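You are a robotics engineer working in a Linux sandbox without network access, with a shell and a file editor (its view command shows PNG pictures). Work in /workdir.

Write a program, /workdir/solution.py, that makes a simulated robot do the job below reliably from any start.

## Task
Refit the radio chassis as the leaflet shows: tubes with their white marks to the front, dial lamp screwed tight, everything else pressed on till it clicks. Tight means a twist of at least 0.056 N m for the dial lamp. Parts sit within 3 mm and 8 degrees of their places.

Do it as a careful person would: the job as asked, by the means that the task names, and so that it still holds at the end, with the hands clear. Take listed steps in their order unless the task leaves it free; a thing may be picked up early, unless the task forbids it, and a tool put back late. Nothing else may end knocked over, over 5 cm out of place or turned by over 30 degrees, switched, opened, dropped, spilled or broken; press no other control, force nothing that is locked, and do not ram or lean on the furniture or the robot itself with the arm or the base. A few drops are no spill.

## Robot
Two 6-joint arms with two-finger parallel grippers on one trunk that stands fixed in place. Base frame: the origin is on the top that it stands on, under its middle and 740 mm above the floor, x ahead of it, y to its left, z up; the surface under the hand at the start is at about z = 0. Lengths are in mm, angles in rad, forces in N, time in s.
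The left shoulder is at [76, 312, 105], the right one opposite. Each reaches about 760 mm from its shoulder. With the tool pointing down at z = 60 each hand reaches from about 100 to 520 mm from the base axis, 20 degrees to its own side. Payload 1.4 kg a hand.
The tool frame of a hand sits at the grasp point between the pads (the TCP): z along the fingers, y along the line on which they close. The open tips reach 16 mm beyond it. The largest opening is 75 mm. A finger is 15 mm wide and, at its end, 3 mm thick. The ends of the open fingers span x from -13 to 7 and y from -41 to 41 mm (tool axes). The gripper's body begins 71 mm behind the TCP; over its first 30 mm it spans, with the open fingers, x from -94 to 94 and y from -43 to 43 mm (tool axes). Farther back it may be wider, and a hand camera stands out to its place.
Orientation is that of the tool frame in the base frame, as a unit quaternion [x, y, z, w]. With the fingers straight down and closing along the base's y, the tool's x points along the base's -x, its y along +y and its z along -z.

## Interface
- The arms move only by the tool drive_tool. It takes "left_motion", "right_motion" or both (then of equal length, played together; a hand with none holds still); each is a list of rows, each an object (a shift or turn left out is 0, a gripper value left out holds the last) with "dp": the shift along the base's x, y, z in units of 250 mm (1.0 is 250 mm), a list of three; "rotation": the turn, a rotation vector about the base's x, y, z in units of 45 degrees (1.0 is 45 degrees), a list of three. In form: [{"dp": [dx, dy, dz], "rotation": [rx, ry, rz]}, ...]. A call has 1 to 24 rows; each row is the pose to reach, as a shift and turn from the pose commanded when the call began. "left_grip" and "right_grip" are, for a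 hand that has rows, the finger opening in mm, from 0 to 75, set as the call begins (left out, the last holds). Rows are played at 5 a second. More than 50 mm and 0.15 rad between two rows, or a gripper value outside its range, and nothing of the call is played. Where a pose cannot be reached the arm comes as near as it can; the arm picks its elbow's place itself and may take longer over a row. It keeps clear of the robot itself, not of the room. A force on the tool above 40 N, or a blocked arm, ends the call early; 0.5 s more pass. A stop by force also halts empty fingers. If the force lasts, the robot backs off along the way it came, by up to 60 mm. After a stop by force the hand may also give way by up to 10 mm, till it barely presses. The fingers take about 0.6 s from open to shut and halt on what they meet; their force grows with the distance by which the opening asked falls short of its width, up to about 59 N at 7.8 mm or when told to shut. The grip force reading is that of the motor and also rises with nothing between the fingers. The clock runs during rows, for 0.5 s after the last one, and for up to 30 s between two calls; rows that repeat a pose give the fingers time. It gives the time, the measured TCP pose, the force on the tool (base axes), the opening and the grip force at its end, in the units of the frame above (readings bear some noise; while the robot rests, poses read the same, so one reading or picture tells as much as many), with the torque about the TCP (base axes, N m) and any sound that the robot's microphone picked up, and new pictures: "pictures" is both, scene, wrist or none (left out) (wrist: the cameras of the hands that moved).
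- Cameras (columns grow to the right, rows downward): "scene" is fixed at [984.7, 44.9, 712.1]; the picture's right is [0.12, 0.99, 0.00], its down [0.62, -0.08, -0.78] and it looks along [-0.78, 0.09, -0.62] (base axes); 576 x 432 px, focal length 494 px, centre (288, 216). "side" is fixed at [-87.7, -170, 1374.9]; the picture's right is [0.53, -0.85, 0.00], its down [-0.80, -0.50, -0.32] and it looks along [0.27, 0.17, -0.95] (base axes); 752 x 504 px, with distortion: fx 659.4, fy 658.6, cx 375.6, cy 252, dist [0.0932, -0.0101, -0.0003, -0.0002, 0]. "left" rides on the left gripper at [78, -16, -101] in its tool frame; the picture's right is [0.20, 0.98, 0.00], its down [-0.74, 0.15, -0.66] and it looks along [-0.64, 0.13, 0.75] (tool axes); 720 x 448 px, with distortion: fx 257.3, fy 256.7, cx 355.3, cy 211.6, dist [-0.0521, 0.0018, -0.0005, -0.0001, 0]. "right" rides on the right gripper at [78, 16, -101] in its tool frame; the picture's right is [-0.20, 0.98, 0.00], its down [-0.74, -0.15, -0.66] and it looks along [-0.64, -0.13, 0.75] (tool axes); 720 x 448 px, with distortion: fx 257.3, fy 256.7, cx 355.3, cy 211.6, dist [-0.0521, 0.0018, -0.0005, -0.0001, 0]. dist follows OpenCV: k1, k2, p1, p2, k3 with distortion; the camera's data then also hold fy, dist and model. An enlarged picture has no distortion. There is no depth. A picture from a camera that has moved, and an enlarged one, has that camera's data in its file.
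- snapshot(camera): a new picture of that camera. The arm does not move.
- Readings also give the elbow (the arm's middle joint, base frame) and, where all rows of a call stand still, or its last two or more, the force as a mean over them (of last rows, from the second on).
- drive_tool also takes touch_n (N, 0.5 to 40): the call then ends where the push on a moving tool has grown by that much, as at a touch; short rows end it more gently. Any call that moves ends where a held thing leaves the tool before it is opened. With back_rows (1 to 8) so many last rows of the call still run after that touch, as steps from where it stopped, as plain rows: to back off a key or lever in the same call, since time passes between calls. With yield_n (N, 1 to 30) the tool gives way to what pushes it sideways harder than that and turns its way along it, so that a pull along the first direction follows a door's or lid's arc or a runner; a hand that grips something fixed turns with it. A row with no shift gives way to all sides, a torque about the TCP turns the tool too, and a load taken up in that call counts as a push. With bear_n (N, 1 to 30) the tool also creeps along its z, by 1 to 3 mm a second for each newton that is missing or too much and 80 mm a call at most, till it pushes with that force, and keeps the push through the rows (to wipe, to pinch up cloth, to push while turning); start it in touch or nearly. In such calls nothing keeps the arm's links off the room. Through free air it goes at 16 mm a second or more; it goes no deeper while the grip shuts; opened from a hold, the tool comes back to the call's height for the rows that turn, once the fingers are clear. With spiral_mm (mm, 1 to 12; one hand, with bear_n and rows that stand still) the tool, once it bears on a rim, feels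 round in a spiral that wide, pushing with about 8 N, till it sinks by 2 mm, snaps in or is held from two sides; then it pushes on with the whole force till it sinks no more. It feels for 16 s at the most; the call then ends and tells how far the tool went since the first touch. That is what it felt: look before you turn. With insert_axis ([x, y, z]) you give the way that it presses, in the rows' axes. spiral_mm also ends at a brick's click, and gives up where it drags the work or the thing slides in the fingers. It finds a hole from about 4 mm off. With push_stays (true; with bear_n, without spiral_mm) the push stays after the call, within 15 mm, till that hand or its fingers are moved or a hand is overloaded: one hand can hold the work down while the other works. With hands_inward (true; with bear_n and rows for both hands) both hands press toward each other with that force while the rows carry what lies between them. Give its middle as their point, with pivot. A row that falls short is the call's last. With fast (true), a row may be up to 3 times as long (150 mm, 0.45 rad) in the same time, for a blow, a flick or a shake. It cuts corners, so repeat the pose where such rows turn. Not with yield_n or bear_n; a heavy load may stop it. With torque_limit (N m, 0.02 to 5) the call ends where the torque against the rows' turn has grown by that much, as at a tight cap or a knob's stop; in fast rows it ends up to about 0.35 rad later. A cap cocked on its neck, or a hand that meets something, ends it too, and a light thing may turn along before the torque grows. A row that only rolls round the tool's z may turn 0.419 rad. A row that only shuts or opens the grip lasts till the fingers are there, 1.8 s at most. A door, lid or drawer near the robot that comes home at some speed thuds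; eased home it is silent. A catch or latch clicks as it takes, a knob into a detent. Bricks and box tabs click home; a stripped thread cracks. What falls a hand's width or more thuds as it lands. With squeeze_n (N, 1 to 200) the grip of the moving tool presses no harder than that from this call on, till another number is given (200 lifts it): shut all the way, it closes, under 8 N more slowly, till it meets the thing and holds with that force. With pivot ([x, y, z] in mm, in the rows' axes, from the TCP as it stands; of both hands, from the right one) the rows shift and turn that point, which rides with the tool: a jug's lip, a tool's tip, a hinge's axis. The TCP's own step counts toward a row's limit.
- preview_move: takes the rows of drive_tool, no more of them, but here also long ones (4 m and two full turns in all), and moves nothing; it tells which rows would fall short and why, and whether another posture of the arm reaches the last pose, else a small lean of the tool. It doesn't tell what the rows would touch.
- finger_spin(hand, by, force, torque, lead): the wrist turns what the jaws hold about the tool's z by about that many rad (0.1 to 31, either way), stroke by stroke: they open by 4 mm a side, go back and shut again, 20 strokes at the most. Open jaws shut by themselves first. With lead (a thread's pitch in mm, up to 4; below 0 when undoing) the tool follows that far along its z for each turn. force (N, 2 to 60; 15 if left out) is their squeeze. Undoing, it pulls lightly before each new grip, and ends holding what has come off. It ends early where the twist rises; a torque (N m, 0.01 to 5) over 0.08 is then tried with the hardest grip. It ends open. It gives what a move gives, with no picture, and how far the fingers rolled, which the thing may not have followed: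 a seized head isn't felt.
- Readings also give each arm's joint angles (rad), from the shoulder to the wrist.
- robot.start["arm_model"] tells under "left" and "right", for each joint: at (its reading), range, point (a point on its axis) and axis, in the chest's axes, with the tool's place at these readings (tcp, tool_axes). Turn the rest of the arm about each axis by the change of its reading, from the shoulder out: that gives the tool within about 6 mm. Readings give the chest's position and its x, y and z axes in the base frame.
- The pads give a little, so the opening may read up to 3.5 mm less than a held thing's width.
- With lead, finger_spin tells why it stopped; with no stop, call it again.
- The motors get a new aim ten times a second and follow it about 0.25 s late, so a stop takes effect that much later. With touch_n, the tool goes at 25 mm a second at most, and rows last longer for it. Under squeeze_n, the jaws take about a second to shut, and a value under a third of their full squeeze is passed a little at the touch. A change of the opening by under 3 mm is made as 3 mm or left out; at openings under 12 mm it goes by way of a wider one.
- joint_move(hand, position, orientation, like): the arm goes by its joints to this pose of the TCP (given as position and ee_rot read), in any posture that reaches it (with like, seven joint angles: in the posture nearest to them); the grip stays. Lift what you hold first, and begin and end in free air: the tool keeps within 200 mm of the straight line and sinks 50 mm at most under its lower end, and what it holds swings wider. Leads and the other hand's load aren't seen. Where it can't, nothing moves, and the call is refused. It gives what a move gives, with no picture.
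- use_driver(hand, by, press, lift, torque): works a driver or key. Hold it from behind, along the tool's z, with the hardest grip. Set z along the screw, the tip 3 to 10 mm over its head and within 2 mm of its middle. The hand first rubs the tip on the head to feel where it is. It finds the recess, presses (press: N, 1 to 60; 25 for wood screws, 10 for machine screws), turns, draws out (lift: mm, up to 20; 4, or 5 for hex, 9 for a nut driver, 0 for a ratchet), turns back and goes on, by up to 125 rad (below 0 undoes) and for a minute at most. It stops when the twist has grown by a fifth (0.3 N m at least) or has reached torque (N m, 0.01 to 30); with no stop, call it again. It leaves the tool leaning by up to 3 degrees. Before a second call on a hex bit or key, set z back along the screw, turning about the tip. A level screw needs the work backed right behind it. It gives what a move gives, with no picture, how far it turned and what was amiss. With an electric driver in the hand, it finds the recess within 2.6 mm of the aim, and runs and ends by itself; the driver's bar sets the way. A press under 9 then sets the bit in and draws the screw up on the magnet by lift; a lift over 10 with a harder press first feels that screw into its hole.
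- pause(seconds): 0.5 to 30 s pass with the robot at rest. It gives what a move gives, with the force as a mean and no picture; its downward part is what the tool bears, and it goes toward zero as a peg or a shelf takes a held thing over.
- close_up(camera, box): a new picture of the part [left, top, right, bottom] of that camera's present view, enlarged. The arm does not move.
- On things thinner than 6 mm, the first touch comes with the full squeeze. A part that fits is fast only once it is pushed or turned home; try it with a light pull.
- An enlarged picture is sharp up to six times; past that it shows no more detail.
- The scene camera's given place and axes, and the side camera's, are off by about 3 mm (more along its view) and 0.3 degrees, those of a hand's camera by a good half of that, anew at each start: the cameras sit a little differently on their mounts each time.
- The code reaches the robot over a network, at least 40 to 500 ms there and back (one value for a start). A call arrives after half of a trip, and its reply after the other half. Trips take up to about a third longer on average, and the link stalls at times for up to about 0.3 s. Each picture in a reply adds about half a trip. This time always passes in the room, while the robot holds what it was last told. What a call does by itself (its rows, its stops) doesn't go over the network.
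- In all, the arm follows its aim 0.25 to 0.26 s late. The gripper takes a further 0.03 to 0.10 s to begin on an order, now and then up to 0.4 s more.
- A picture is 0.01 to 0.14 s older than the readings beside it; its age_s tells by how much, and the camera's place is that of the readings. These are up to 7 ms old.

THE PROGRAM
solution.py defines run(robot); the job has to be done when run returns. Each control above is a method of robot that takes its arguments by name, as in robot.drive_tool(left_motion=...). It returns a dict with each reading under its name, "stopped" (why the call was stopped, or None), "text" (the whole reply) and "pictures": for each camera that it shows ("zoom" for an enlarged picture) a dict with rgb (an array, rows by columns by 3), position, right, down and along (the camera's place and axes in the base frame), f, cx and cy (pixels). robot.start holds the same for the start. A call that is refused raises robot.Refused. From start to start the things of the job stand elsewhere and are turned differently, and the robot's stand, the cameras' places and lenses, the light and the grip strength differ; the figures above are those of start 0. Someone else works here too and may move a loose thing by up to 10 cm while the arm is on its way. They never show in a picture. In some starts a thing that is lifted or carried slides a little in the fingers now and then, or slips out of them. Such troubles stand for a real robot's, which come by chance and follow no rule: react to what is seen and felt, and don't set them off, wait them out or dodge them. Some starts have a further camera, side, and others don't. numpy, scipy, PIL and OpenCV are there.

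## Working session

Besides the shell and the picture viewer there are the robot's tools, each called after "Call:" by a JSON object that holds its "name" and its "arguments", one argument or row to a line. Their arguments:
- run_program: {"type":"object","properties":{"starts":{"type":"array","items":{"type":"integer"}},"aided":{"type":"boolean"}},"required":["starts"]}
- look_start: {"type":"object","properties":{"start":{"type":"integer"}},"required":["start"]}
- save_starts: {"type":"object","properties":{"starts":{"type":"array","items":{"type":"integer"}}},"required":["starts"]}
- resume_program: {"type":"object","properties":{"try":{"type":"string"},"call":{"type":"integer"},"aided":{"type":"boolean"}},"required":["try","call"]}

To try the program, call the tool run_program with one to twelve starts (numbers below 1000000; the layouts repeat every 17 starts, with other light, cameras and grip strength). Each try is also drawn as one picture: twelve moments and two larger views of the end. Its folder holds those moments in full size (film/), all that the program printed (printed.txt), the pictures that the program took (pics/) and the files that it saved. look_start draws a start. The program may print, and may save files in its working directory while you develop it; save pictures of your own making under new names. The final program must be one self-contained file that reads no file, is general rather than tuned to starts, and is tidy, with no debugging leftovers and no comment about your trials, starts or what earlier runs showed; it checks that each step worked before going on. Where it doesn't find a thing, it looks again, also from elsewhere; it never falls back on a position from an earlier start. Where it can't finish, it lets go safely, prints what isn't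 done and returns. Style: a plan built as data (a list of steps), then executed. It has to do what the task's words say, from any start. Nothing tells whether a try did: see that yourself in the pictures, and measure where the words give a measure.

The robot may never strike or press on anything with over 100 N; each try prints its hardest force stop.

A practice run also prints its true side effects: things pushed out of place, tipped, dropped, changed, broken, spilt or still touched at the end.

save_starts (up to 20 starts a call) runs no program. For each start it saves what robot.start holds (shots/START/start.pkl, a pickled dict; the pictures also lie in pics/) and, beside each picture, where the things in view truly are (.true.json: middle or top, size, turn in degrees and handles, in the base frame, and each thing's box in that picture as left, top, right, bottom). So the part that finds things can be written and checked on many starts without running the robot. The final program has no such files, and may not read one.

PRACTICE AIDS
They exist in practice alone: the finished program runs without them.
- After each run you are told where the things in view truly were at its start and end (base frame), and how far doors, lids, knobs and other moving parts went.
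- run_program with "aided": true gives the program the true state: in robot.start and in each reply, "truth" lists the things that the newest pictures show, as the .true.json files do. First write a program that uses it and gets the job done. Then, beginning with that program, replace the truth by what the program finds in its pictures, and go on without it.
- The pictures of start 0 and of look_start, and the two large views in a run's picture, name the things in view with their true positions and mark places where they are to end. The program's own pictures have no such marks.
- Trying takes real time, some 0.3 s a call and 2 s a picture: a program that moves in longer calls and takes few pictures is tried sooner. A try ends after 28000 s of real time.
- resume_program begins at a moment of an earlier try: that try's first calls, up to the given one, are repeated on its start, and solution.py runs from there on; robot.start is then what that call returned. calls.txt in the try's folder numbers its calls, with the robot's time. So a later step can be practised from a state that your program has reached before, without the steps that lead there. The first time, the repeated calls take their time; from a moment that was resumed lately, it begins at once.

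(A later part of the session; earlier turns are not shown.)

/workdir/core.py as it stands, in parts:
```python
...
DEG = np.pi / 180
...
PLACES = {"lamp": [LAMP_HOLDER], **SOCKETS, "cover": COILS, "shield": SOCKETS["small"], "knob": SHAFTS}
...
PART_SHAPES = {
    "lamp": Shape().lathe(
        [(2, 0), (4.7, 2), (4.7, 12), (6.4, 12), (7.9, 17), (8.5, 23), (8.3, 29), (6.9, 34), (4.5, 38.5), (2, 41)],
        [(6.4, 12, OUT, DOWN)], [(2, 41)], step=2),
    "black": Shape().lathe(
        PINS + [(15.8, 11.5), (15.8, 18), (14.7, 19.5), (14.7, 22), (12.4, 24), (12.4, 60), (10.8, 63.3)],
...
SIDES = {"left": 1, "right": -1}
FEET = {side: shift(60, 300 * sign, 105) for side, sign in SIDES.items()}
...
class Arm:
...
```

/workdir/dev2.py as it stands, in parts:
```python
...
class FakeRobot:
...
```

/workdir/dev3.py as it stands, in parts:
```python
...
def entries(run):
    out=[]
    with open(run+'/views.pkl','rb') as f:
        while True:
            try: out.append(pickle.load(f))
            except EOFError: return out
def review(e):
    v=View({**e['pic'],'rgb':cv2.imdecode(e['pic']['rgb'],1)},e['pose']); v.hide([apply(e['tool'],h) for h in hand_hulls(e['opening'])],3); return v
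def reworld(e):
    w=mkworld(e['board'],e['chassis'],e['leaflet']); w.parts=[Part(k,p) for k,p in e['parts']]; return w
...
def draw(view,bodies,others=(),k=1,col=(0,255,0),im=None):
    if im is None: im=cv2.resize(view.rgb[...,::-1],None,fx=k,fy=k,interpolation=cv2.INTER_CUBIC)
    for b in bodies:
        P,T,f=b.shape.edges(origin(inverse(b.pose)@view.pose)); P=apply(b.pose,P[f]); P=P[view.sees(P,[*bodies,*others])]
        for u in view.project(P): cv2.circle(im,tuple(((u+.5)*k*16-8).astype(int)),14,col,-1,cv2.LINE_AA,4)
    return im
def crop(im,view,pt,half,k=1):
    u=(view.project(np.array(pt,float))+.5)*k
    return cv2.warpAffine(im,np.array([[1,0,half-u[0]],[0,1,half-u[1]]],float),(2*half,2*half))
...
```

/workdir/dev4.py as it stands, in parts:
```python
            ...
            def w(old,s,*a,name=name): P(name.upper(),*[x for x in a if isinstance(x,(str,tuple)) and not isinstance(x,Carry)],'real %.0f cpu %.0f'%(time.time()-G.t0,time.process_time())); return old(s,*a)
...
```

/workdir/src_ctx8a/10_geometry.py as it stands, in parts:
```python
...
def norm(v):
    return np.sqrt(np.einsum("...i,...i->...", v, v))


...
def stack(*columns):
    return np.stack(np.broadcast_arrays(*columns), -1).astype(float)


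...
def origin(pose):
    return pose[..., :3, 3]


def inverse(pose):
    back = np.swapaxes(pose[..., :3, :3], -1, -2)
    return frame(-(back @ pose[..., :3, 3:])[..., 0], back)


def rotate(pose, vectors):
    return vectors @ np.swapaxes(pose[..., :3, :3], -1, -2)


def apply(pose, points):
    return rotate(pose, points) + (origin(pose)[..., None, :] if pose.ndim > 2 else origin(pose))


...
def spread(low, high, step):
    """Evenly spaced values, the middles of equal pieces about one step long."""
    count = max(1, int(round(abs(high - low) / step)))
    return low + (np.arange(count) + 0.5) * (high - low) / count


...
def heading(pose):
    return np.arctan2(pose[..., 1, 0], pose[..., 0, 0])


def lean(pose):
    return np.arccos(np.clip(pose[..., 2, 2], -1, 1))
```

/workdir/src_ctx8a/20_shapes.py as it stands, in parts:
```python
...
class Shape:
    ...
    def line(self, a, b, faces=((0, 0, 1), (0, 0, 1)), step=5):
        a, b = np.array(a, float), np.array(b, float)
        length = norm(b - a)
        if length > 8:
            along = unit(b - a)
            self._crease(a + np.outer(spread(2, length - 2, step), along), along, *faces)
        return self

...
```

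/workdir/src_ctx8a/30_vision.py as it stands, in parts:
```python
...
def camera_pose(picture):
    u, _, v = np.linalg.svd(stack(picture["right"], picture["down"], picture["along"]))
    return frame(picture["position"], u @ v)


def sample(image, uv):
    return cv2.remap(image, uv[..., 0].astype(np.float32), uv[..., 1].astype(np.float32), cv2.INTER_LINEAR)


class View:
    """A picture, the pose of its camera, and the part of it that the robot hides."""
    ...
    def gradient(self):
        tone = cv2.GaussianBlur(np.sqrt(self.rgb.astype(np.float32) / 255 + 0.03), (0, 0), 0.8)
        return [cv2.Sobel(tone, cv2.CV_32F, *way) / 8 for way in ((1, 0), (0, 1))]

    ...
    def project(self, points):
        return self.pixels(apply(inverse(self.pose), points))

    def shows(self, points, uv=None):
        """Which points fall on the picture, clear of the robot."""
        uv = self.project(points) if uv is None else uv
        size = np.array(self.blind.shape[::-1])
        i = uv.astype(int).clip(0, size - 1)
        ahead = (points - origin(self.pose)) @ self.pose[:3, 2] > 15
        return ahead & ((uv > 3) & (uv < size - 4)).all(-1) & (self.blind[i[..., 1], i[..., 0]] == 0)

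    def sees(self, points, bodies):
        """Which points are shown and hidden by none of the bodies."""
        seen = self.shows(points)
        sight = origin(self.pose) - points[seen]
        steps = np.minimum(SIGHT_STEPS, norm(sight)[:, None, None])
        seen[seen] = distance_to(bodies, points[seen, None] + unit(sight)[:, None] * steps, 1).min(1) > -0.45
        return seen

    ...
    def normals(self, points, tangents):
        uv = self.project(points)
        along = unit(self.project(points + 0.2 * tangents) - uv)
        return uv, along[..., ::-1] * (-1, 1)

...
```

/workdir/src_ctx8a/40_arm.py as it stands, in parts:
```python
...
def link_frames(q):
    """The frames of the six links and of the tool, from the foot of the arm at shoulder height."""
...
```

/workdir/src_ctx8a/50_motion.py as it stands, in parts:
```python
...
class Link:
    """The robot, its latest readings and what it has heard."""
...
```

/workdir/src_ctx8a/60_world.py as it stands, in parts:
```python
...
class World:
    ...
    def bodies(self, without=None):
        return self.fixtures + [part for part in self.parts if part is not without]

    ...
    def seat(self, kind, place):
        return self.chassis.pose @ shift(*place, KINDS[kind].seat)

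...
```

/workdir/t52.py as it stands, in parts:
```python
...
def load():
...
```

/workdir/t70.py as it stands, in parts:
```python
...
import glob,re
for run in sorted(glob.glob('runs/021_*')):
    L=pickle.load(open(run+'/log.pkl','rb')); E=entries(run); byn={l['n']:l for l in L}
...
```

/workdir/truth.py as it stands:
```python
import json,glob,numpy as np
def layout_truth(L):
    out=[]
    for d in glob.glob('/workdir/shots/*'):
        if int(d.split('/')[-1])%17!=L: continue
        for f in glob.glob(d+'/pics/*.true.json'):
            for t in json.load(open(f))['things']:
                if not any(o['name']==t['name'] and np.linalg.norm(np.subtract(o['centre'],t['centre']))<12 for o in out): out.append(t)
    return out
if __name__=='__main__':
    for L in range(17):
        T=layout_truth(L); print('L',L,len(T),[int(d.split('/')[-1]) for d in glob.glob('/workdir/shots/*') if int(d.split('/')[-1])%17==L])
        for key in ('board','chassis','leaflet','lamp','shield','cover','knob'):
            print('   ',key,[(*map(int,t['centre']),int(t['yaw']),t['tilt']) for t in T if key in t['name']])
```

```bash
cd /workdir && grep -c "leant" runs/02*/log.txt | grep -v ":0"; grep -h "\[drive_tool\]\|\[joint_move\]" runs/021*/log.txt | sed 's/^ *[0-9]* *[0-9]* *//' | sed 's/[0-9.]\+/N/g' | sort | uniq -c | sort -rn | cut -c1-220; sed -n 535,556p runs/021_start48/log.txt | cut -c1-230; cat > t71.py <<'EOF'
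from dev4 import *
E=entries('runs/021_start48')
for e in E:
    if e['n'] in(604,608,627):
        print(e['n'],e['q']/DEG,origin(e['tool']),e['tool'][:3,2]); F=link_frames(e['q']); print([origin(FEET['right']@f).round() for f in F])
        print([(k,origin(p).round(),round(lean(p)/DEG)) for k,p in e['parts']]); print(origin(e['chassis']),heading(e['chassis'])/DEG,origin(e['leaflet']),heading(e['leaflet'])/DEG)
        cv2.imwrite('v/a%d.png'%e['n'],review(e).rgb[...,::-1])
EOF
python3 t71.py; ls runs/021_start48/film
```

```text
runs/021_start48/log.txt:29
    131 [drive_tool] heard: snap
     29 [drive_tool] the right forearm leant on something, up to N N
      6 [drive_tool] left hand out of reach, approached as far as the arm can: row N (row N: the arm would meet the other arm; short by N mm and N rad)
      1 [drive_tool] stopped in row N (right hand): the held thing left the tool; the commanded pose is now the measured one
      1 [drive_tool] heard: snap | stopped in row N (left hand): the force on the tool passed its limit at N N (the readings are from after the stop); the commanded pose is now the measured one
 573 1097     press 6 [-1.3  0.1  1.2] [ 0.7  0.6 -0.2] F [ 1.2 -1.4  7.5] w 38.2 T[1. 0. 0.] z95 tilt 0 yaw -64.0
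 574 1098     press 12 [-1.6  0.1  0.6] [ 0.5  0.4 -0.2] F [ 1.2 -1.9 13.4] w 38.2 T[1. 1. 1.] z95 tilt 0 yaw -64.0
 575 1100    [drive_tool] heard: snap
 575 1100     press 18 [-0.  -0.2  0.4] [ 0.3  0.2 -0.1] F [ 1.5 -1.3 18.7] w 38.2 T[-0.  0.  0.] z94 tilt 0 yaw -64.0
 577 1102   look l q0.79 n163 ch q0.77 n126 [-0.4 -0.9  0.5] [-0.2 -0.  -0.1]
 577 1102       fit shield q0.66 n172 [ 0.1 -0.3 -0. ] [-0.3 -0.1 -0. ] T[ 1. -0.  1.] z94 tilt 0 yaw -64.0
 578 1104     grip 60 -> 59.3
 580 1106   look l q0.76 n168 ch q0.71 n103 [-0.3 -0.4 -0.5] [ 0.1  0.3 -0.1]
 580 1106       fit shield q0.75 n132 [ 0.  -0.1 -0.5] [-0.1  0.1 -0. ] T[-0.  0.  1.] z94 tilt 0 yaw -64.0
 580 1106   plan shield@[340. -39.  54.] lean 179  right h58 pitch -130 -> rest [373. -99.  29.] lean 90 cost 10.5  q [ 53.   2.  42. -88.  28.  27.] | [ 46.  40.  -1. -21.  38. -62.] 2.8s
 583 1119   look r q0.76 n115 ch q0.80 n22 [-0.4  0.5 -1.4] [-0.1  0.1  0.1]
 585 1124   look r q0.84 n134 ch q0.79 n40 [ 0.2 -0.3  0.4] [-0.  -0.1 -0. ]
 585 1124   again True [0.76, 0.76, 0.6, 0.0, 0.0] shield@[340. -39.  52.] lean 180 turned 0 T[ 1. -0.  2.] z54 tilt 180 yaw 256.0
 585 1124   plan shield@[340. -39.  52.] lean 180 insp right h58 pitch -130 -> rest [373. -99.  29.] lean 90 cost 10.9  q [ 30.   9.  33. -73. -40. -48.] | [ 46.  40.  -1. -21.  38. -62.] 3.3s
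 585 1124 TAKE real 2245 cpu 126
 589 1138   look r q0.64 n127 ch q0.63 n91 [-0.8  1.4  0.2] [-0.   0.1  0.1]
 589 1138       fit shield q0.55 n92 [0.  0.2 0.1] [-0.  0. -0.] T[ 1. -0.  1.] z54 tilt 180 yaw 256.0
 591 1140   look r q0.44 n96 ch q0.26 n60 [ 0.4 -1.  -0.1] [ 0.1 -0.  -0. ]
 591 1140       fit shield q0.60 n73 [0.1 4.4 0.1] [ 0.   0.1 -0. ] T[ 1. -5.  1.] z54 tilt 180 yaw 256.0
 593 1142   look r q0.34 n111 ch q0.14 n79 [ 0. -0.  0.] [ 0. -0.  0.]
 593 1142       fit shield q0.63 n73 [2.7 1.2 0. ] [-0.   0.1 -0. ] T[-2. -6.  1.] z54 tilt 180 yaw 256.0
 595 1144   look r q0.37 n98 ch q0.15 n66 [ 0.  0. -0.] [-0.  0.  0.]
604 [ 45.8  36.3  -3.  -18.3  37.3 -61.9] [ 395.4 -147.8   59. ] [ 0.3 -0.6 -0.8]
[array([  60., -300.,  105.]), array([  74., -286.,  105.]), array([ 183., -174.,  318.]), array([349.,  -3., 233.]), array([335., -17., 162.]), array([335., -17., 162.]), array([ 396., -143.,   62.])]
[('knob', array([209., 152.,   9.]), 3), ('knob', array([ 263., -184.,    9.]), 0), ('knob', array([ 130., -118.,    0.]), 0), ('lamp', array([339., 266.,  56.]), 0), ('black', array([326., 321.,  49.]), 0), ('black', array([409.,  84.,  50.]), 0), ('small', array([343.,  56.,  48.]), 0), ('small', array([409., 194.,  49.]), 0), ('large', array([409., 253.,  50.]), 0), ('cover', array([409., 137.,  50.]), 0), ('cover', array([409.,  30.,  50.]), 0), ('shield', array([343.,  57.,  49.]), 0), ('shield', array([375., -96.,  60.]), 91)]
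[350.9 181.6   0. ] -0.02683267014967572 [517.1 234.3   0. ] -0.22727339383027184
608 [ 45.7  36.4  -3.  -20.1  37.3 -61.9] [ 399.4 -143.6   55.3] [ 0.3 -0.5 -0.8]
[array([  60., -300.,  105.]), array([  74., -286.,  105.]), array([ 183., -174.,  318.]), array([349.,  -3., 233.]), array([337., -16., 161.]), array([337., -16., 161.]), array([ 400., -140.,   60.])]
[('knob', array([209., 152.,   9.]), 3), ('knob', array([ 263., -184.,    9.]), 0), ('knob', array([ 130., -118.,    0.]), 0), ('lamp', array([339., 266.,  56.]), 0), ('black', array([326., 321.,  49.]), 0), ('black', array([409.,  84.,  50.]), 0), ('small', array([343.,  56.,  48.]), 0), ('small', array([409., 194.,  49.]), 0), ('large', array([409., 253.,  50.]), 0), ('cover', array([409., 137.,  50.]), 0), ('cover', array([409.,  30.,  50.]), 0), ('shield', array([343.,  57.,  49.]), 0), ('shield', array([379., -92.,  57.]), 92)]
[350.9 181.6   0. ] -0.02683267014967572 [517.1 234.3   0. ] -0.22727339383027184
00_0s.png
01_35s.png
02_107s.png
03_152s.png
04_243s.png
05_343s.png
06_526s.png
07_725s.png
08_898s.png
09_1061s.png
10_1309s.png
11_1518s.png
```

```bash
cd /workdir && ls runs/021_start48/pics | head; ls runs/021_start48/pics | grep -v "left\|right" | head; ls shots | head -50 | tr '\n' ' '; cat dev2.py | cut -c1-200 | head -50
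```

```text
000_left.json
000_left.png
000_right.json
000_right.png
000_scene.json
000_scene.png
000_side.json
000_side.png
004_scene.json
004_scene.png
000_scene.json
000_scene.png
000_side.json
000_side.png
004_scene.json
004_scene.png
005_side.json
005_side.png
0 1 10 100 1000 1002 1003 101 102 103 11 12 13 14 16 17 18 2 3 4 5 54321 54322 54323 54324 6 7 777777 777778 777779 777780 8 9 "offline helpers: worlds from truth"
from core import *
import pickle,glob,time,json,os
from truth import layout_truth
np.set_printoptions(precision=2,suppress=True,linewidth=170)
NAMES={'lamp':'lamp','black':'black','small':'small','large':'large','cover':'cover','shield':'shield','knob':'knob'}
def kind_of(t): return next((k for k in NAMES if k in t['name']),None)
def flat_pose(t,dx=0): return shift(t['centre'][0],t['centre'][1])@turn('z',(t['yaw']+90)*DEG)@shift(dx)
def truth_pose(t,sign=1):
    k=kind_of(t); L=PART_SHAPES[k].high[2]
    if t['tilt']<8: R=turn('z',(t['yaw']+90)*DEG)
    else: R=turn('z',(t['yaw']+90*sign)*DEG)@turn('y',t['tilt']*DEG)
    return shift(*t['centre'])@R@shift(z=-L/2)
def mkworld(b,c,l):
    w=World(); w.board.pose,w.chassis.pose,w.leaflet.pose=b,c,l; return w
def truth_world(T,sign=1):
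    g=lambda n:next((t for t in T if n in t['name']),None)
    lf=g('leaflet') or dict(centre=[610,g('board')['centre'][1]],yaw=-90)
    w=mkworld(flat_pose(g('board')),flat_pose(g('chassis')),flat_pose(lf,-96))
    for t in T:
        if kind_of(t): w.parts.append(Part(kind_of(t),truth_pose(t,sign)))
    return w
def load_start(L):
    d=next(d for d in sorted(glob.glob('/workdir/shots/*')) if int(d.split('/')[-1])%17==L); return pickle.load(open(d+'/start.pkl','rb'))
class FakeRobot:
    def __init__(s,st): s.start=st
STEPS=[('lamp',LAMP_HOLDER)]+[(k,at) for k in('black','small','large') for at in SOCKETS[k]]+[('cover',at) for at in COILS]+[('shield',at) for at in SOCKETS['small']]+[('knob',at) for at in SHAFTS]
def describe(c,part):
    T=part.pose@c.grasp; z=c.grasp[:3,2]; x=c.grasp[:3,0]; pitch=np.arctan2(-x[2],-z[2])/DEG
    return '%-5s h%d pitch %4.0f -> %s %s lean %.0f cost %.1f  q %s | %s'%(c.arm.side,c.hold[0],pitch,'SEAT' if c.final else 'rest',origin(c.goal).round(),lean(c.goal)/DEG,c.cost,(c.arm.solve(T)[0]/DE
```

View /workdir/runs/021_start48/film/10_1309s.png

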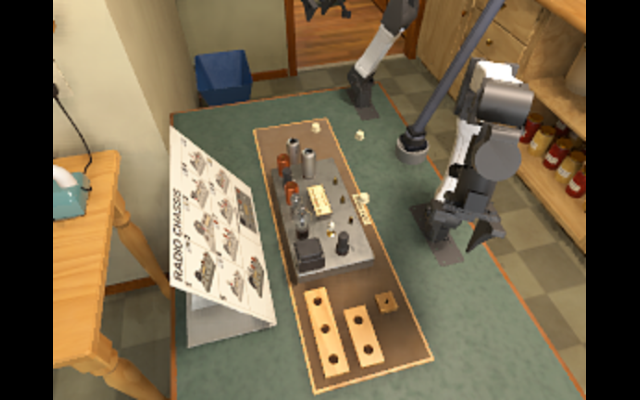

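View /workdir/start0/pics/000_scene.png

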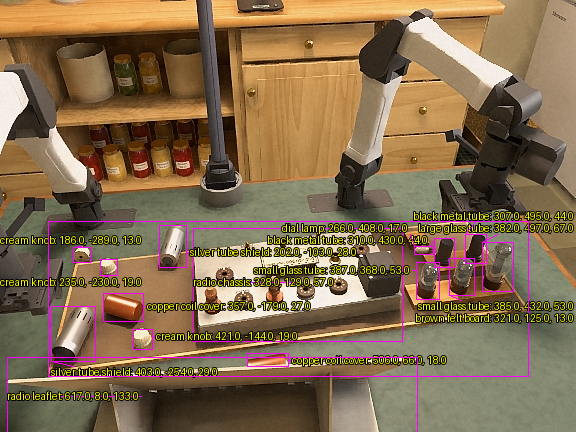

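```bash
cd /workdir && cat > t72.py <<'EOF'
from dev4 import *
import sys
def cyl(view,im,F,c,axis,r,l0,l1,k,col):
    a=spread(0,2*np.pi,0.15); e=np.eye(3); u,v=e[(axis+1)%3],e[(axis+2)%3]
    for l in(l0,l1):
        P=np.array(c)+l*e[axis]+r*(np.outer(np.cos(a),u)+np.outer(np.sin(a),v))
        for p in view.project(apply(F,P)): cv2.circle(im,tuple(((p+.5)*k*16-8).astype(int)),14,col,-1,cv2.LINE_AA,4)
ims=[]
for S in(0,3,5,9):
    st=pickle.load(open('shots/%d/start.pkl'%S,'rb')); link=Link(FakeRobot(st))
    for cam in('scene','side'):
        if cam not in st['pictures']: continue
        pic=st['pictures'][cam]; view=View(pic,camera_pose(pic)); k=4
        for side in SIDES:
            arm=Arm(link,side); F=[FEET[side]@f for f in link_frames(arm.q)]
            uv=view.project(origin(F[4]))
            if not(20<uv[0]<view.rgb.shape[1]-20 and 20<uv[1]<view.rgb.shape[0]-20): continue
            im=cv2.resize(np.clip((view.rgb[...,::-1]/255.)**.6*255,0,255).astype(np.uint8),None,fx=k,fy=k,interpolation=cv2.INTER_CUBIC)
            cyl(view,im,F[3],(0,0,-74),0,30,float(sys.argv[1]),float(sys.argv[2]),k,(0,255,0))
            cyl(view,im,F[3],(0,0,0),1,32,-35,35,k,(0,0,255))
            ims.append(crop(im,view,origin(F[4])+(0,0,20),200,k))
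print(len(ims)); ims=ims[:12]; ims+=[0*ims[0]]*(-len(ims)%4)
cv2.imwrite('v/wrist.png',np.vstack([np.hstack(ims[i:i+4]) for i in range(0,len(ims),4)]))
EOF
python3 t72.py 35 85
```

```text
15
```

View /workdir/v/wrist.png

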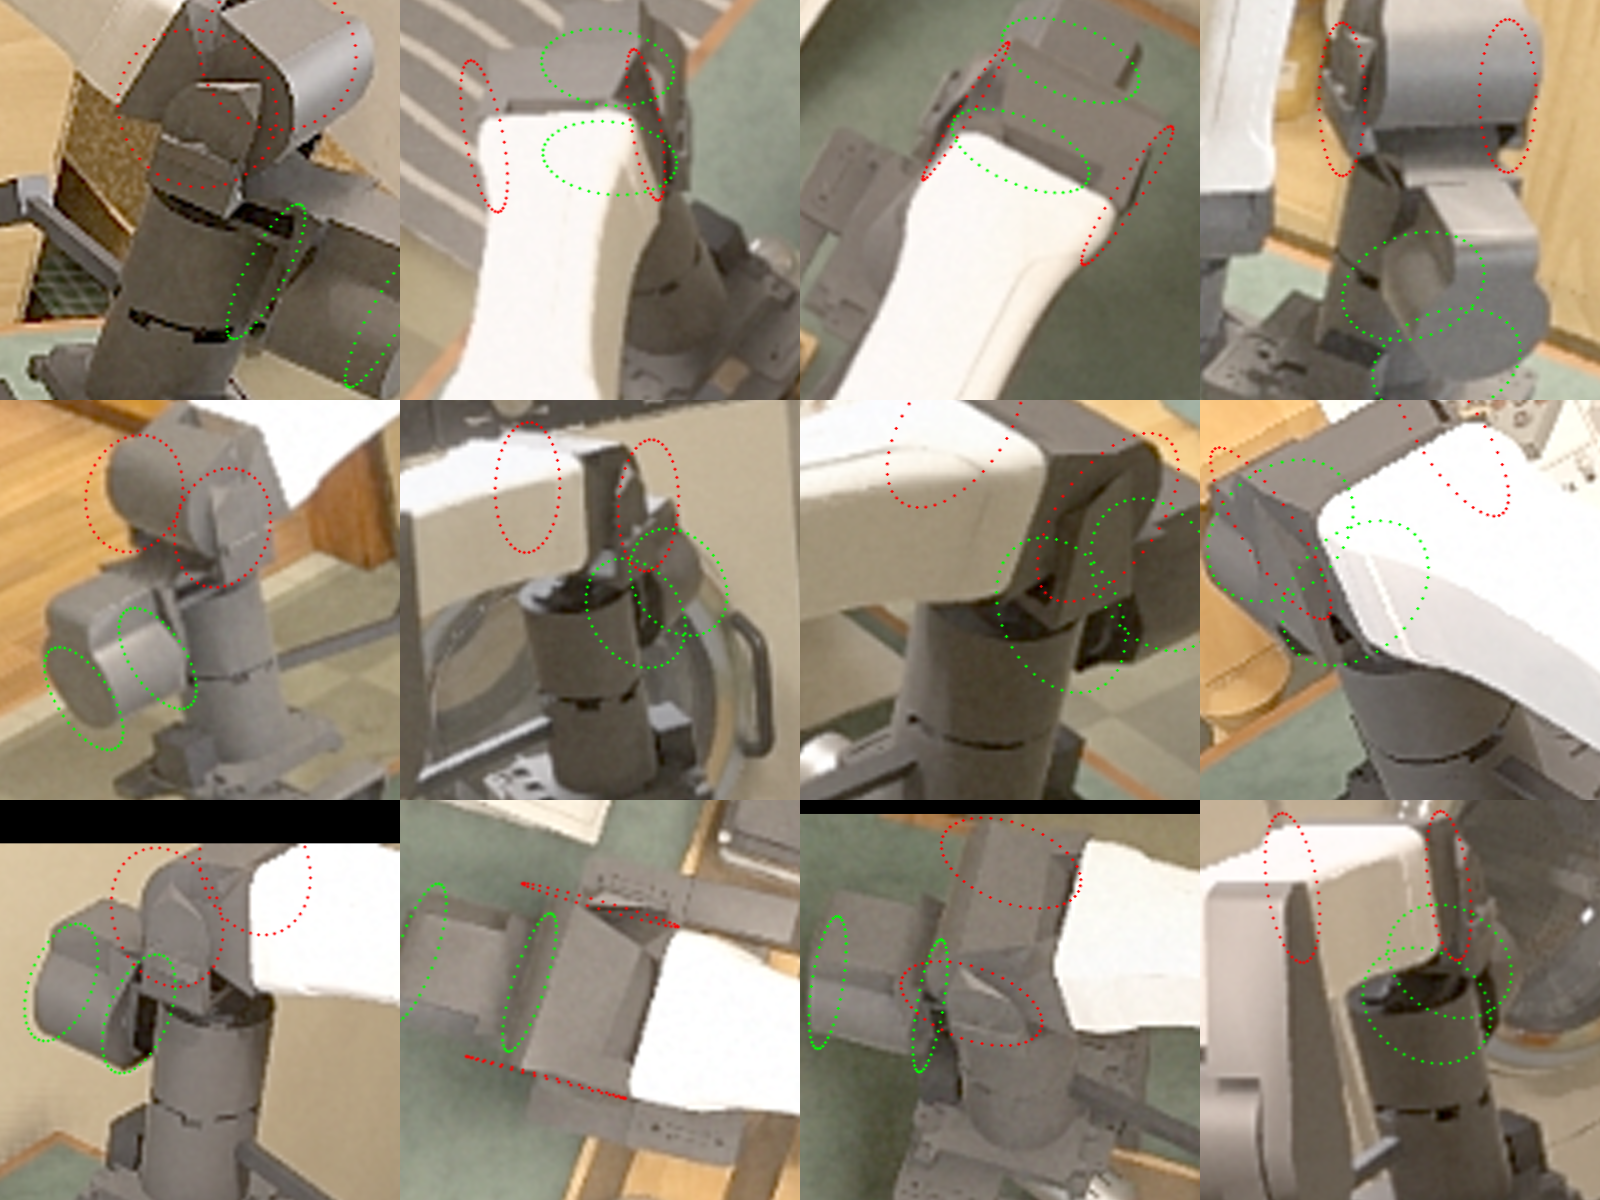

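```bash
cd /workdir && sed -n 655,725p runs/021_start42/log.txt | grep -v "  look " | cut -c1-180; cat > t73.py <<'EOF'
from dev4 import *
import sys
E=entries(sys.argv[1]); ims=[]
for e in E:
    if e['n'] in map(int,sys.argv[2:]):
        v=review(e); w=reworld(e); p=w.parts[e['load']] if e['load'] is not None else min(w.parts,key=lambda p:norm(p.middle-origin(e['tool'])))
        k=5; raw=cv2.resize(v.rgb[...,::-1],None,fx=k,fy=k,interpolation=cv2.INTER_CUBIC)
        ims.append(np.vstack([crop(raw,v,p.middle,230,k),crop(draw(v,[p],w.bodies(p),k),v,p.middle,230,k)]))
cv2.imwrite('v/held.png',np.hstack(ims))
EOF
python3 t73.py runs/021_start42 733 737 744
```

```text
 716 1186       fit knob q0.43 n80 [ 0.1  0.2 -0.2] [-0.1 -0.3  0. ] T[-2. -0. -0.] z75 tilt 1 yaw 95.0
 717 1187     grip 46 -> 46.3
 719 1189       fit knob q0.50 n80 [-0.5  0.1  1.3] [ 0. -0.  0.] T[ 0. -0. -2.] z75 tilt 0 yaw 95.0
 719 1189   plan knob@[ 278. -286.   19.] lean 0  right h11 pitch   10 -> SEAT [ 280. -141.   65.] lean 0 cost 0.8  q [  4. -10.  45. -48.  -4. -13.] | [ 34.  -2.  24. -30.   7.  6
 723 1196   again True [0.98, 0.98, 0.71, 0.69, 0.74] knob@[ 278. -286.   19.] lean 0 turned 0 T[ 1. -0. -0.] z19 tilt 0 yaw 128.0
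 723 1196   plan knob@[ 278. -286.   19.] lean 0 insp right h11 pitch   10 -> SEAT [ 280. -141.   65.] lean 0 cost 0.8  q [  1. -10.  45. -46.   4.  29.] | [ 34.  -2.  24. -30.   7
 723 1196 TAKE real 2384 cpu 145
 726 1201       fit knob q0.61 n81 [0.8 0.4 0. ] [-0. -0. -0.] T[ 0. -1. -0.] z19 tilt 0 yaw 128.0
 728 1204       fit knob q0.52 n81 [ 1.4 -0.8 -0. ] [-0.  0.  0.] T[-1.  0. -0.] z19 tilt 0 yaw 128.0
 729 1205     grip 0 -> 25.4
 730 1205       fit knob q0.50 n41 [-0.3 -0.2  0. ] [-0.  0.  0.] T[-1.  0. -0.] z19 tilt 0 yaw 128.0
 731 1207 DELIVER real 2405 cpu 145
 733 1210       fit knob q0.40 n42 [-0.1  0.1 -0.5] [-0.1 -0.1  0. ] T[-1.  1.  1.] z109 tilt 1 yaw 128.0
 733 1210       slid? [ 3.6  0.2 -3.2] [ 0.  3. -0.] T[-1.  1.  1.] z109 tilt 1 yaw 128.0
 735 1212       fit knob q0.40 n84 [-0.2  0.1 -0.6] [-0.1 -0.1 -0. ] T[-2.  0.  2.] z124 tilt 1 yaw 124.0
 737 1214       fit knob q0.43 n84 [-0.4  0.3 -0.7] [0.1 0.2 0. ] T[-1.  0.  1.] z111 tilt 0 yaw 127.0
 737 1214       slid? [ 4.9  0.3 -5.8] [0.  2.8 0. ] T[-1.  0.  1.] z111 tilt 0 yaw 127.0
 739 1216       fit knob q0.44 n84 [-0.6  0.5 -1.1] [0.3 0.5 0. ] T[-1.  0.  2.] z125 tilt 1 yaw 123.0
 739 1216       SLID [ 4.1  0.2 -5.7] [ 0.1  1.5 -0. ] T[-1.  0.  2.] z125 tilt 1 yaw 123.0
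 741 1218       fit knob q0.61 n88 [ 0.2 -0.1 -0.1] [-0.2 -0.3 -0. ] T[ 3. -2. -3.] z108 tilt 2 yaw 127.0
 744 1220       fit knob q0.65 n88 [ 0.2 -0.1 -0.1] [-0.2 -0.3 -0. ] T[ 3. -2. -3.] z87 tilt 2 yaw 127.0
 750 1227     hover 74 [ 0.6  1.1 15.2] [ 0.3 -0.1 -0.3] miss 0.8 T[ 3. -2. -3.] z87 tilt 2 yaw 127.0
 752 1230     press 6 [ 0.1  1.6 13.8] [ 0.   0.4 -0.2] F [2.5 1.  9.3] w 25.4 T[ 3. -3. -3.] z86 tilt 2 yaw 127.0
 753 1231     press 12 [-0.1  1.8 13.8] [ 0.4  0.  -0.2] F [ 0.4  1.1 13.7] w 25.4 T[ 3. -3. -3.] z86 tilt 2 yaw 128.0
 755 1233       fit knob q0.65 n88 [ 0.1 -0.  -0. ] [-0.2 -0.3 -0. ] T[ 3. -2. -3.] z86 tilt 2 yaw 128.0
 757 1234       fit knob q0.61 n88 [ 0.1 -0.  -0.1] [-0.2 -0.3 -0. ] T[ 3. -2. -4.] z87 tilt 2 yaw 128.0
 759 1237     hover 74 [ 0.3  0.6 15.3] [ 0.4 -0.1 -0.1] miss 0.3 T[ 3. -3. -3.] z88 tilt 2 yaw 128.0
 761 1240     press 6 [-0.2  1.5 14. ] [-0.   0.6  0.1] F [1.  2.3 9.3] w 25.4 T[ 3. -4. -3.] z86 tilt 1 yaw 128.0
 762 1242     press 12 [ 0.4  0.7 13.4] [ 0.3  0.2 -0.2] F [ 0.8  1.  13.9] w 25.4 T[ 3. -3. -3.] z86 tilt 2 yaw 128.0
 764 1243       fit knob q0.63 n88 [ 0.2 -0.1 -0.1] [-0.2 -0.3 -0. ] T[ 3. -3. -3.] z86 tilt 2 yaw 128.0
 766 1244       fit knob q0.63 n88 [ 0.1 -0.1 -0.1] [-0.2 -0.3  0. ] T[ 3. -2. -3.] z87 tilt 2 yaw 128.0
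 768 1247     hover 74 [ 0.5  0.4 15.2] [ 0.1 -0.  -0.4] miss 0.1 T[ 3. -3. -3.] z87 tilt 2 yaw 127.0
 770 1250     press 6 [-0.5  1.1 14. ] [ 0.1  0.1 -0.2] F [2.6 1.7 8.9] w 25.4 T[ 4. -4. -3.] z86 tilt 2 yaw 127.0
 771 1252     press 12 [-0.2  0.4 13.5] [ 0.3  0.  -0.4] F [ 0.3  1.6 14.9] w 25.4 T[ 3. -3. -3.] z86 tilt 2 yaw 127.0
 773 1253       fit knob q0.63 n88 [ 0.1 -0.  -0.1] [-0.2 -0.3 -0. ] T[ 3. -3. -3.] z86 tilt 2 yaw 127.0
 775 1255       fit knob q0.65 n88 [ 0.2 -0.  -0.1] [-0.2 -0.3  0. ] T[ 3. -3. -4.] z86 tilt 2 yaw 128.0
 777 1257     hover 74 [ 0.   0.1 14.3] [ 0.2 -0.1 -0. ] miss 0.4 T[ 3. -1. -3.] z87 tilt 2 yaw 128.0
 779 1260     press 6 [-1.7  0.9  4. ] [0.2 0.7 0.1] F [1.7 0.6 8.5] w 25.4 T[ 3. -2. -3.] z76 tilt 1 yaw 128.0
 780 1262    [drive_tool] heard: snap
 780 1262     press 12 [-2.1  2.5  3. ] [0.4 0.6 0.3] F [ 1.4  1.8 13.7] w 25.4 T[ 4. -4. -3.] z75 tilt 1 yaw 128.0
 782 1263       fit knob q0.64 n88 [ 0.2 -0.1 -0.2] [-0.2 -0.3 -0. ] T[ 3. -3. -3.] z75 tilt 1 yaw 128.0
 783 1265     grip 46 -> 46.3
 785 1266       fit knob q0.54 n81 [-0.4  0.5  1.3] [ 0. -0.  0.] T[ 1. -1. -2.] z75 tilt 0 yaw 128.0
The radio is refitted.
real 2545 cpu 149
```

View /workdir/v/held.png

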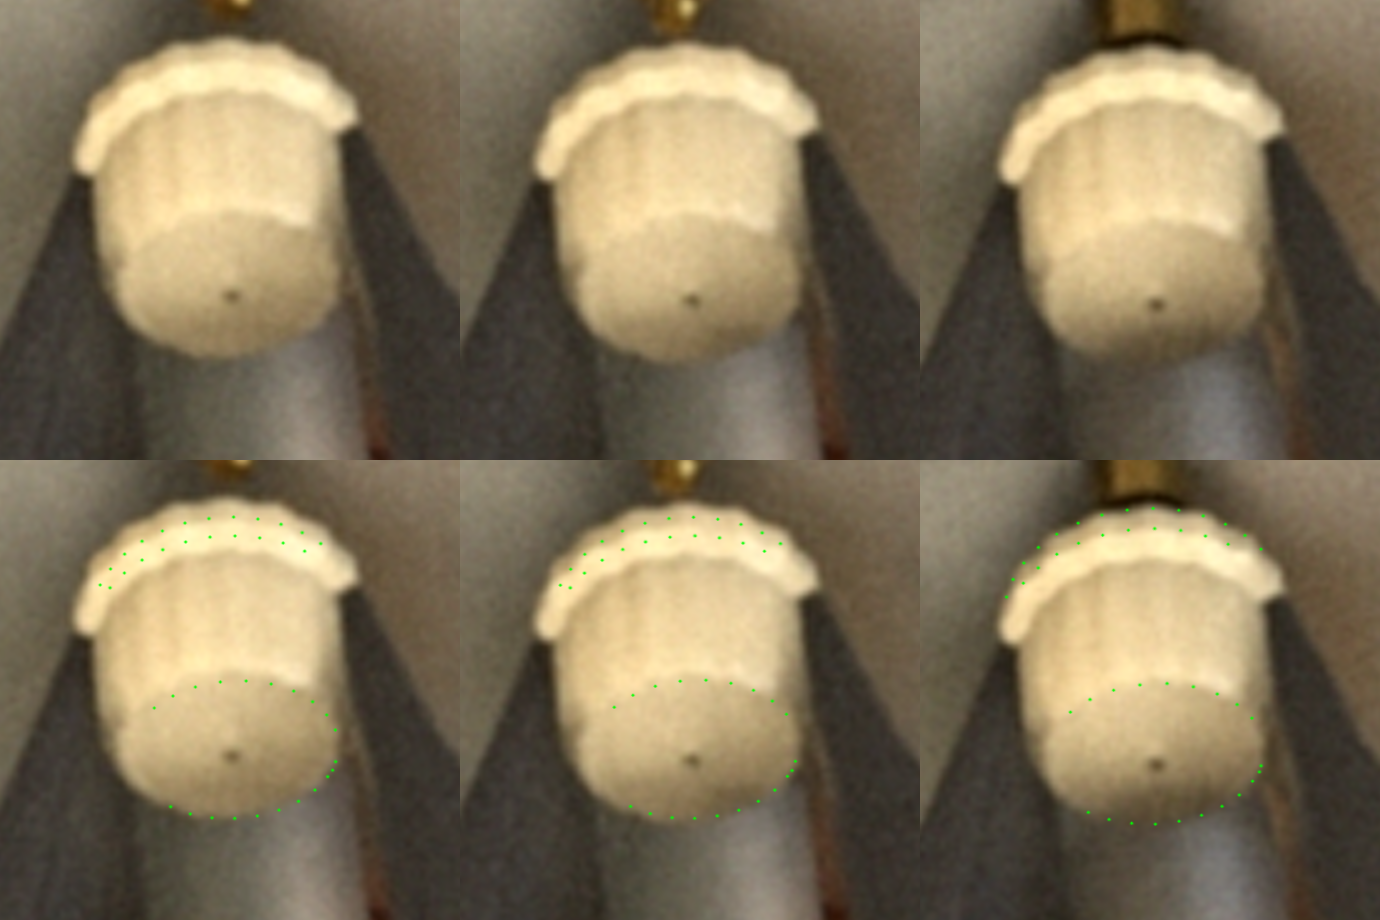

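```bash
cd /workdir && cat > t74.py <<'EOF'
"ring maps (r,z) of fitted parts, from views of batch 021"
from dev4 import *
import sys,glob
kind=sys.argv[1]; sh=PART_SHAPES[kind]; R=sh.high[0]; H=sh.high[2]
zlo,zhi=(float(sys.argv[2]),float(sys.argv[3])) if len(sys.argv)>2 else(-4,H+4)
rs=np.arange(R-9,R+4,.2); zs=np.arange(zlo,zhi,.2)
A=spread(0,2*np.pi,.15); tot=np.zeros((2,len(rs),len(zs))); cnt=np.zeros_like(tot); nv=0; sil=np.zeros((len(rs),len(zs))); sc=np.zeros_like(sil)
r,z=np.meshgrid(rs,zs,indexing='ij')
for run in sorted(glob.glob('runs/021_*')):
    for e in entries(run):
        if e['quality']<.6: continue
        w=None
        for i,(k,p) in enumerate(e['parts']):
            if k!=kind or not e['fitted'][i] or norm(origin(p)-origin(e['pose']))>200+H: continue
            if w is None: w=reworld(e); v=review(e); gx,gy=v.gradient()
            seats=[w.seat(kind,at) for at in PLACES[kind]]; seat=min(seats,key=lambda s:norm(origin(s)-origin(p)))
            eye=origin(inverse(seat)@v.pose); b=np.arctan2(eye[1],eye[0]); others=w.bodies(w.parts[i])
            if not v.sees(apply(seat,np.array([[0,0,H+1.]])),others)[0]: continue
            nv+=1
            def edge(P,T):
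                uv,n=v.normals(apply(seat,P.reshape(-1,3)),rotate(seat,T.reshape(-1,3))); ok=v.shows(apply(seat,P.reshape(-1,3)),uv)
                g1,g2=sample(gx,uv[None])[0],sample(gy,uv[None])[0]; c,s=n[:,:1],n[:,1:]
                ed=np.maximum(norm(g1*c+g2*s)-norm(g2*c-g1*s),0); return (ok*ed**2/(ed**2+.04**2)).reshape(r.shape),ok.reshape(r.shape)
            for a in spread(-1.3,1.3,.26):
                c,s=np.cos(a+b),np.sin(a+b); ed,ok=edge(stack(r*c,r*s,z),stack(-s+0*r,c,0)); tot[0]+=ed; cnt[0]+=ok
                c,s=-c,-s; ed,ok=edge(stack(r*c,r*s,z),stack(-s+0*r,c,0)); tot[1]+=ed; cnt[1]+=ok
            for sg in(1,-1):
                a=b+sg*np.arccos(r/np.hypot(*eye[:2])); ed,ok=edge(stack(r*np.cos(a),r*np.sin(a),z),stack(0*r,0,1)); sil+=ed; sc+=ok
print(nv,'views'); ims=[]
for m in(*(tot/(cnt+1)),sil/(sc+1)):
    K=6; im=cv2.applyColorMap((255*m/m.max()).astype(np.uint8).T[::-1],cv2.COLORMAP_VIRIDIS); im=cv2.resize(im,None,fx=K,fy=K,interpolation=cv2.INTER_CUBIC)
    xy=lambda r,z:(int((r-rs[0])/.2*K+K/2),int((zs[-1]-z)/.2*K+K/2))
    pr=list(zip(*sh.profile))
    for a,b in zip(pr,pr[1:]): cv2.line(im,xy(*a),xy(*b),(0,0,255),1)
    for rr in range(int(rs[0])+1,int(rs[-1])+1,2): cv2.putText(im,str(rr),(xy(rr,0)[0]-8,14),0,.45,(255,255,255)); cv2.line(im,(xy(rr,0)[0],16),(xy(rr,0)[0],26),(255,255,255))
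    for zz in range(int(zs[0])+1,int(zs[-1]),2): cv2.putText(im,str(zz),(0,xy(0,zz)[1]+4),0,.45,(255,255,255))
    ims.append(im)
    pk=(ndimage.maximum_filter(m,9)==m)&(m>.45*m.max()); print([(round(rs[i],1),round(zs[j],1),round(m[i,j],2)) for i,j in zip(*np.nonzero(pk))])
cv2.imwrite('v/rings.png',np.hstack(ims))
EOF
time python3 t74.py knob
```

```text
103 views
[(np.float64(11.1), np.float64(0.0), np.float64(0.35)), (np.float64(11.1), np.float64(19.6), np.float64(0.36)), (np.float64(13.3), np.float64(5.0), np.float64(0.53)), (np.float64(15.3), np.float64(0.4), np.float64(0.65)), (np.float64(15.7), np.float64(3.0), np.float64(0.66))]
[(np.float64(11.1), np.float64(19.8), np.float64(0.75))]
[(np.float64(11.1), np.float64(19.6), np.float64(0.41)), (np.float64(13.1), np.float64(16.6), np.float64(0.6)), (np.float64(13.3), np.float64(4.8), np.float64(0.3)), (np.float64(15.7), np.float64(2.8), np.float64(0.64))]
real	0m20.623s
user	0m18.832s
sys	0m0.714s
```

View /workdir/v/rings.png

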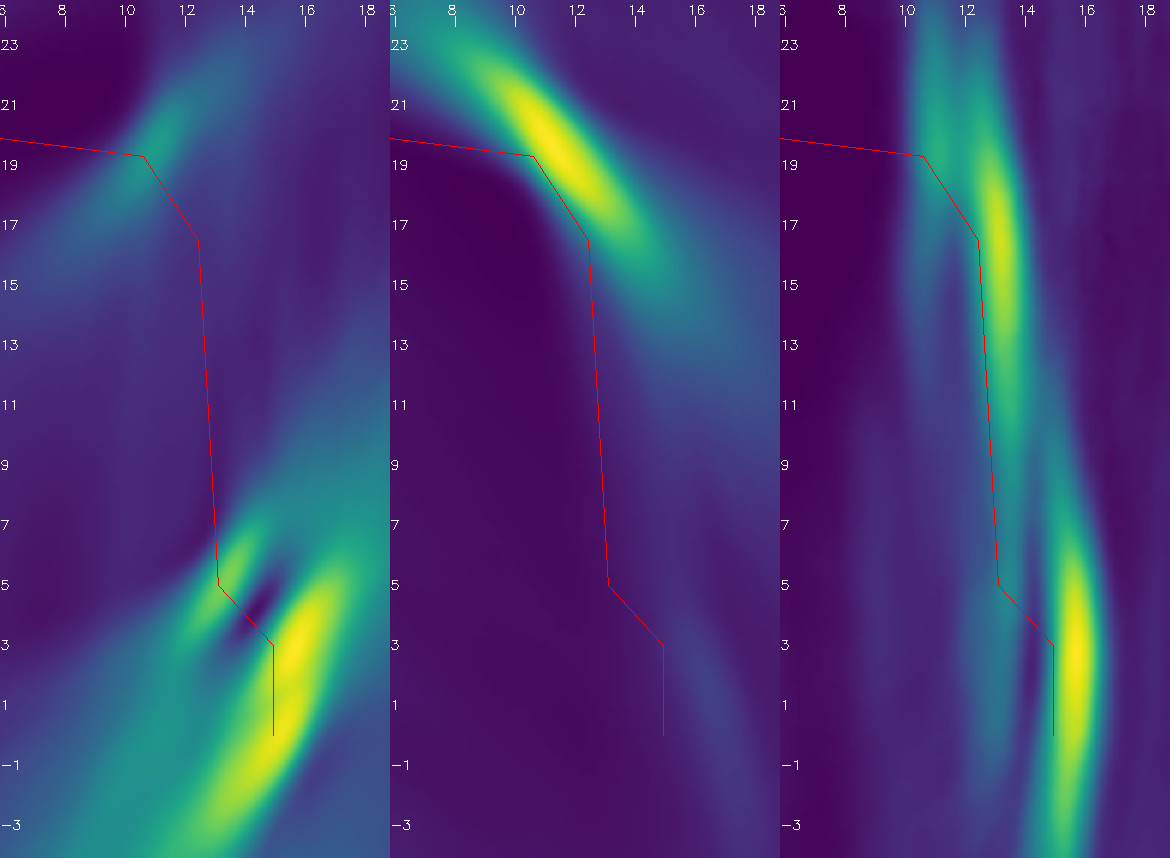

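```bash
cd /workdir && sed -i 's/print(\[(round(rs\[i\],1),round(zs\[j\],1),round(m\[i,j\],2)) for/print(["%.1f,%.1f:%.2f"%(rs[i],zs[j],m[i,j]) for/; s/K=6;/K=int(os.environ.get("K",6));/; s/v\/rings.png'"'"'/v\/rings_%s.png'"'"'%kind/' t74.py && (K=3 python3 t74.py cover > v/o1.txt & K=4 python3 t74.py lamp -2 46 > v/o2.txt; wait); cat v/o1.txt v/o2.txt; python3 -c "
import cv2,numpy as np
a,b=[cv2.imread('v/rings_%s.png'%k) for k in('cover','lamp')]
h=max(len(a),len(b)); cv2.imwrite('v/rings.png',np.hstack([np.pad(x,((0,h-len(x)),(0,10),(0,0))) for x in(a,b)]))"
```

```text
237 views
['14.9,61.4:0.45', '17.9,0.4:0.60']
['14.7,61.2:0.64']
['17.3,20.8:0.70', '17.3,22.2:0.70', '17.3,24.0:0.70', '17.3,27.2:0.69', '17.3,32.4:0.69', '17.3,35.2:0.68', '17.5,10.0:0.65', '17.5,13.2:0.68', '17.5,16.6:0.69', '17.5,37.8:0.69', '17.5,41.8:0.68', '17.5,43.2:0.68', '17.5,48.0:0.69', '17.5,50.4:0.68', '17.9,1.4:0.56', '17.9,2.8:0.55']
383 views
['-0.5,40.4:0.25', '6.1,11.0:0.44', '7.7,-2.0:0.55', '10.3,3.2:0.34', '12.1,-2.0:0.53']
['-0.5,4.8:0.18', '2.3,39.0:0.39', '5.1,36.0:0.40']
['7.3,3.4:0.42', '7.5,7.4:0.50', '8.3,27.6:0.49', '10.7,-2.0:0.60']
```

View /workdir/v/rings.png

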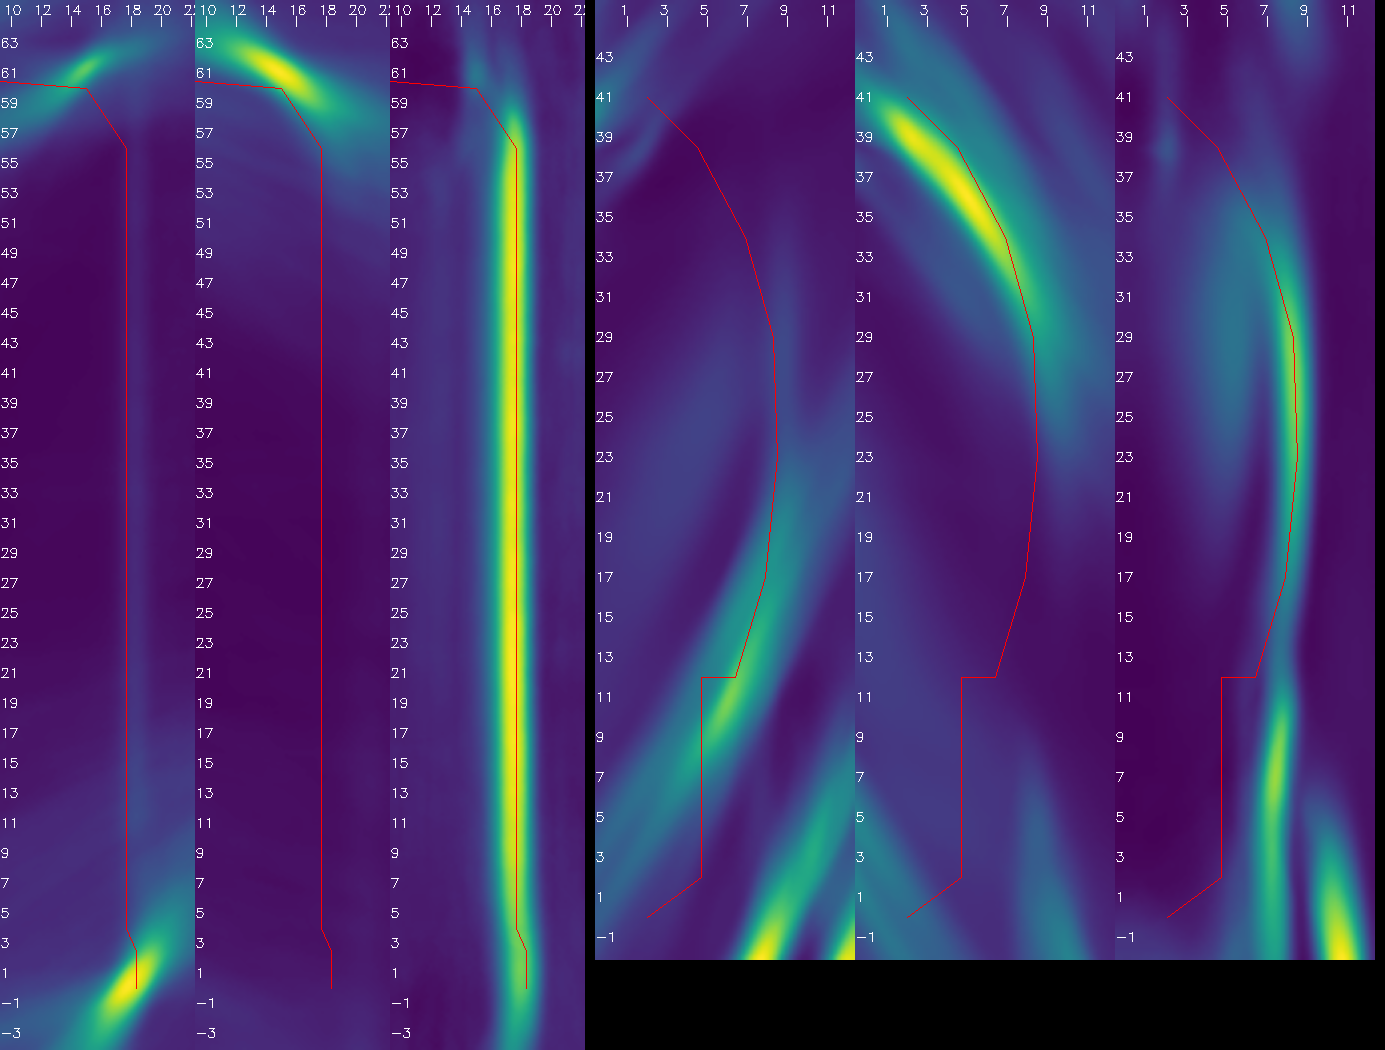

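```bash
cd /workdir && (K=2 python3 t74.py shield > v/o1.txt & K=2 python3 t74.py black 8 68 > v/o2.txt; wait); cut -c1-300 v/o1.txt v/o2.txt; python3 -c "
import cv2,numpy as np
a,b=[cv2.imread('v/rings_%s.png'%k) for k in('shield','black')]
h=max(len(a),len(b)); cv2.imwrite('v/rings.png',np.hstack([np.pad(x,((0,h-len(x)),(0,10),(0,0))) for x in(a,b)]))"
```

```text
193 views
['10.7,89.0:0.71', '17.3,87.2:0.46', '19.7,0.4:0.45']
['10.7,89.0:0.76', '17.1,87.2:0.51']
['10.7,89.0:0.55', '10.9,57.0:0.31', '10.9,59.2:0.31', '10.9,60.6:0.31', '10.9,63.2:0.31', '12.1,57.0:0.32', '12.7,60.2:0.33', '12.7,63.0:0.32', '15.5,57.6:0.37', '15.5,59.8:0.37', '15.5,63.0:0.37', '17.7,61.6:0.49', '19.7,0.8:0.40', '19.7,18.4:0.49', '19.7,22.8:0.50', '19.7,29.6:0.51', '19.7,32.4:0
354 views
['8.4,16.6:0.32', '9.4,19.4:0.33', '10.6,64.2:0.37', '12.6,25.8:0.39', '13.0,45.4:0.30', '13.0,52.0:0.35', '14.4,23.4:0.36', '15.2,11.8:0.20', '15.4,21.4:0.37', '16.4,19.6:0.33', '16.6,10.8:0.22']
['10.6,64.4:0.54']
['12.4,46.2:0.53', '12.6,36.8:0.63', '12.6,52.4:0.63', '12.6,56.0:0.62', '16.0,15.8:0.58', '16.4,9.6:0.62']
```

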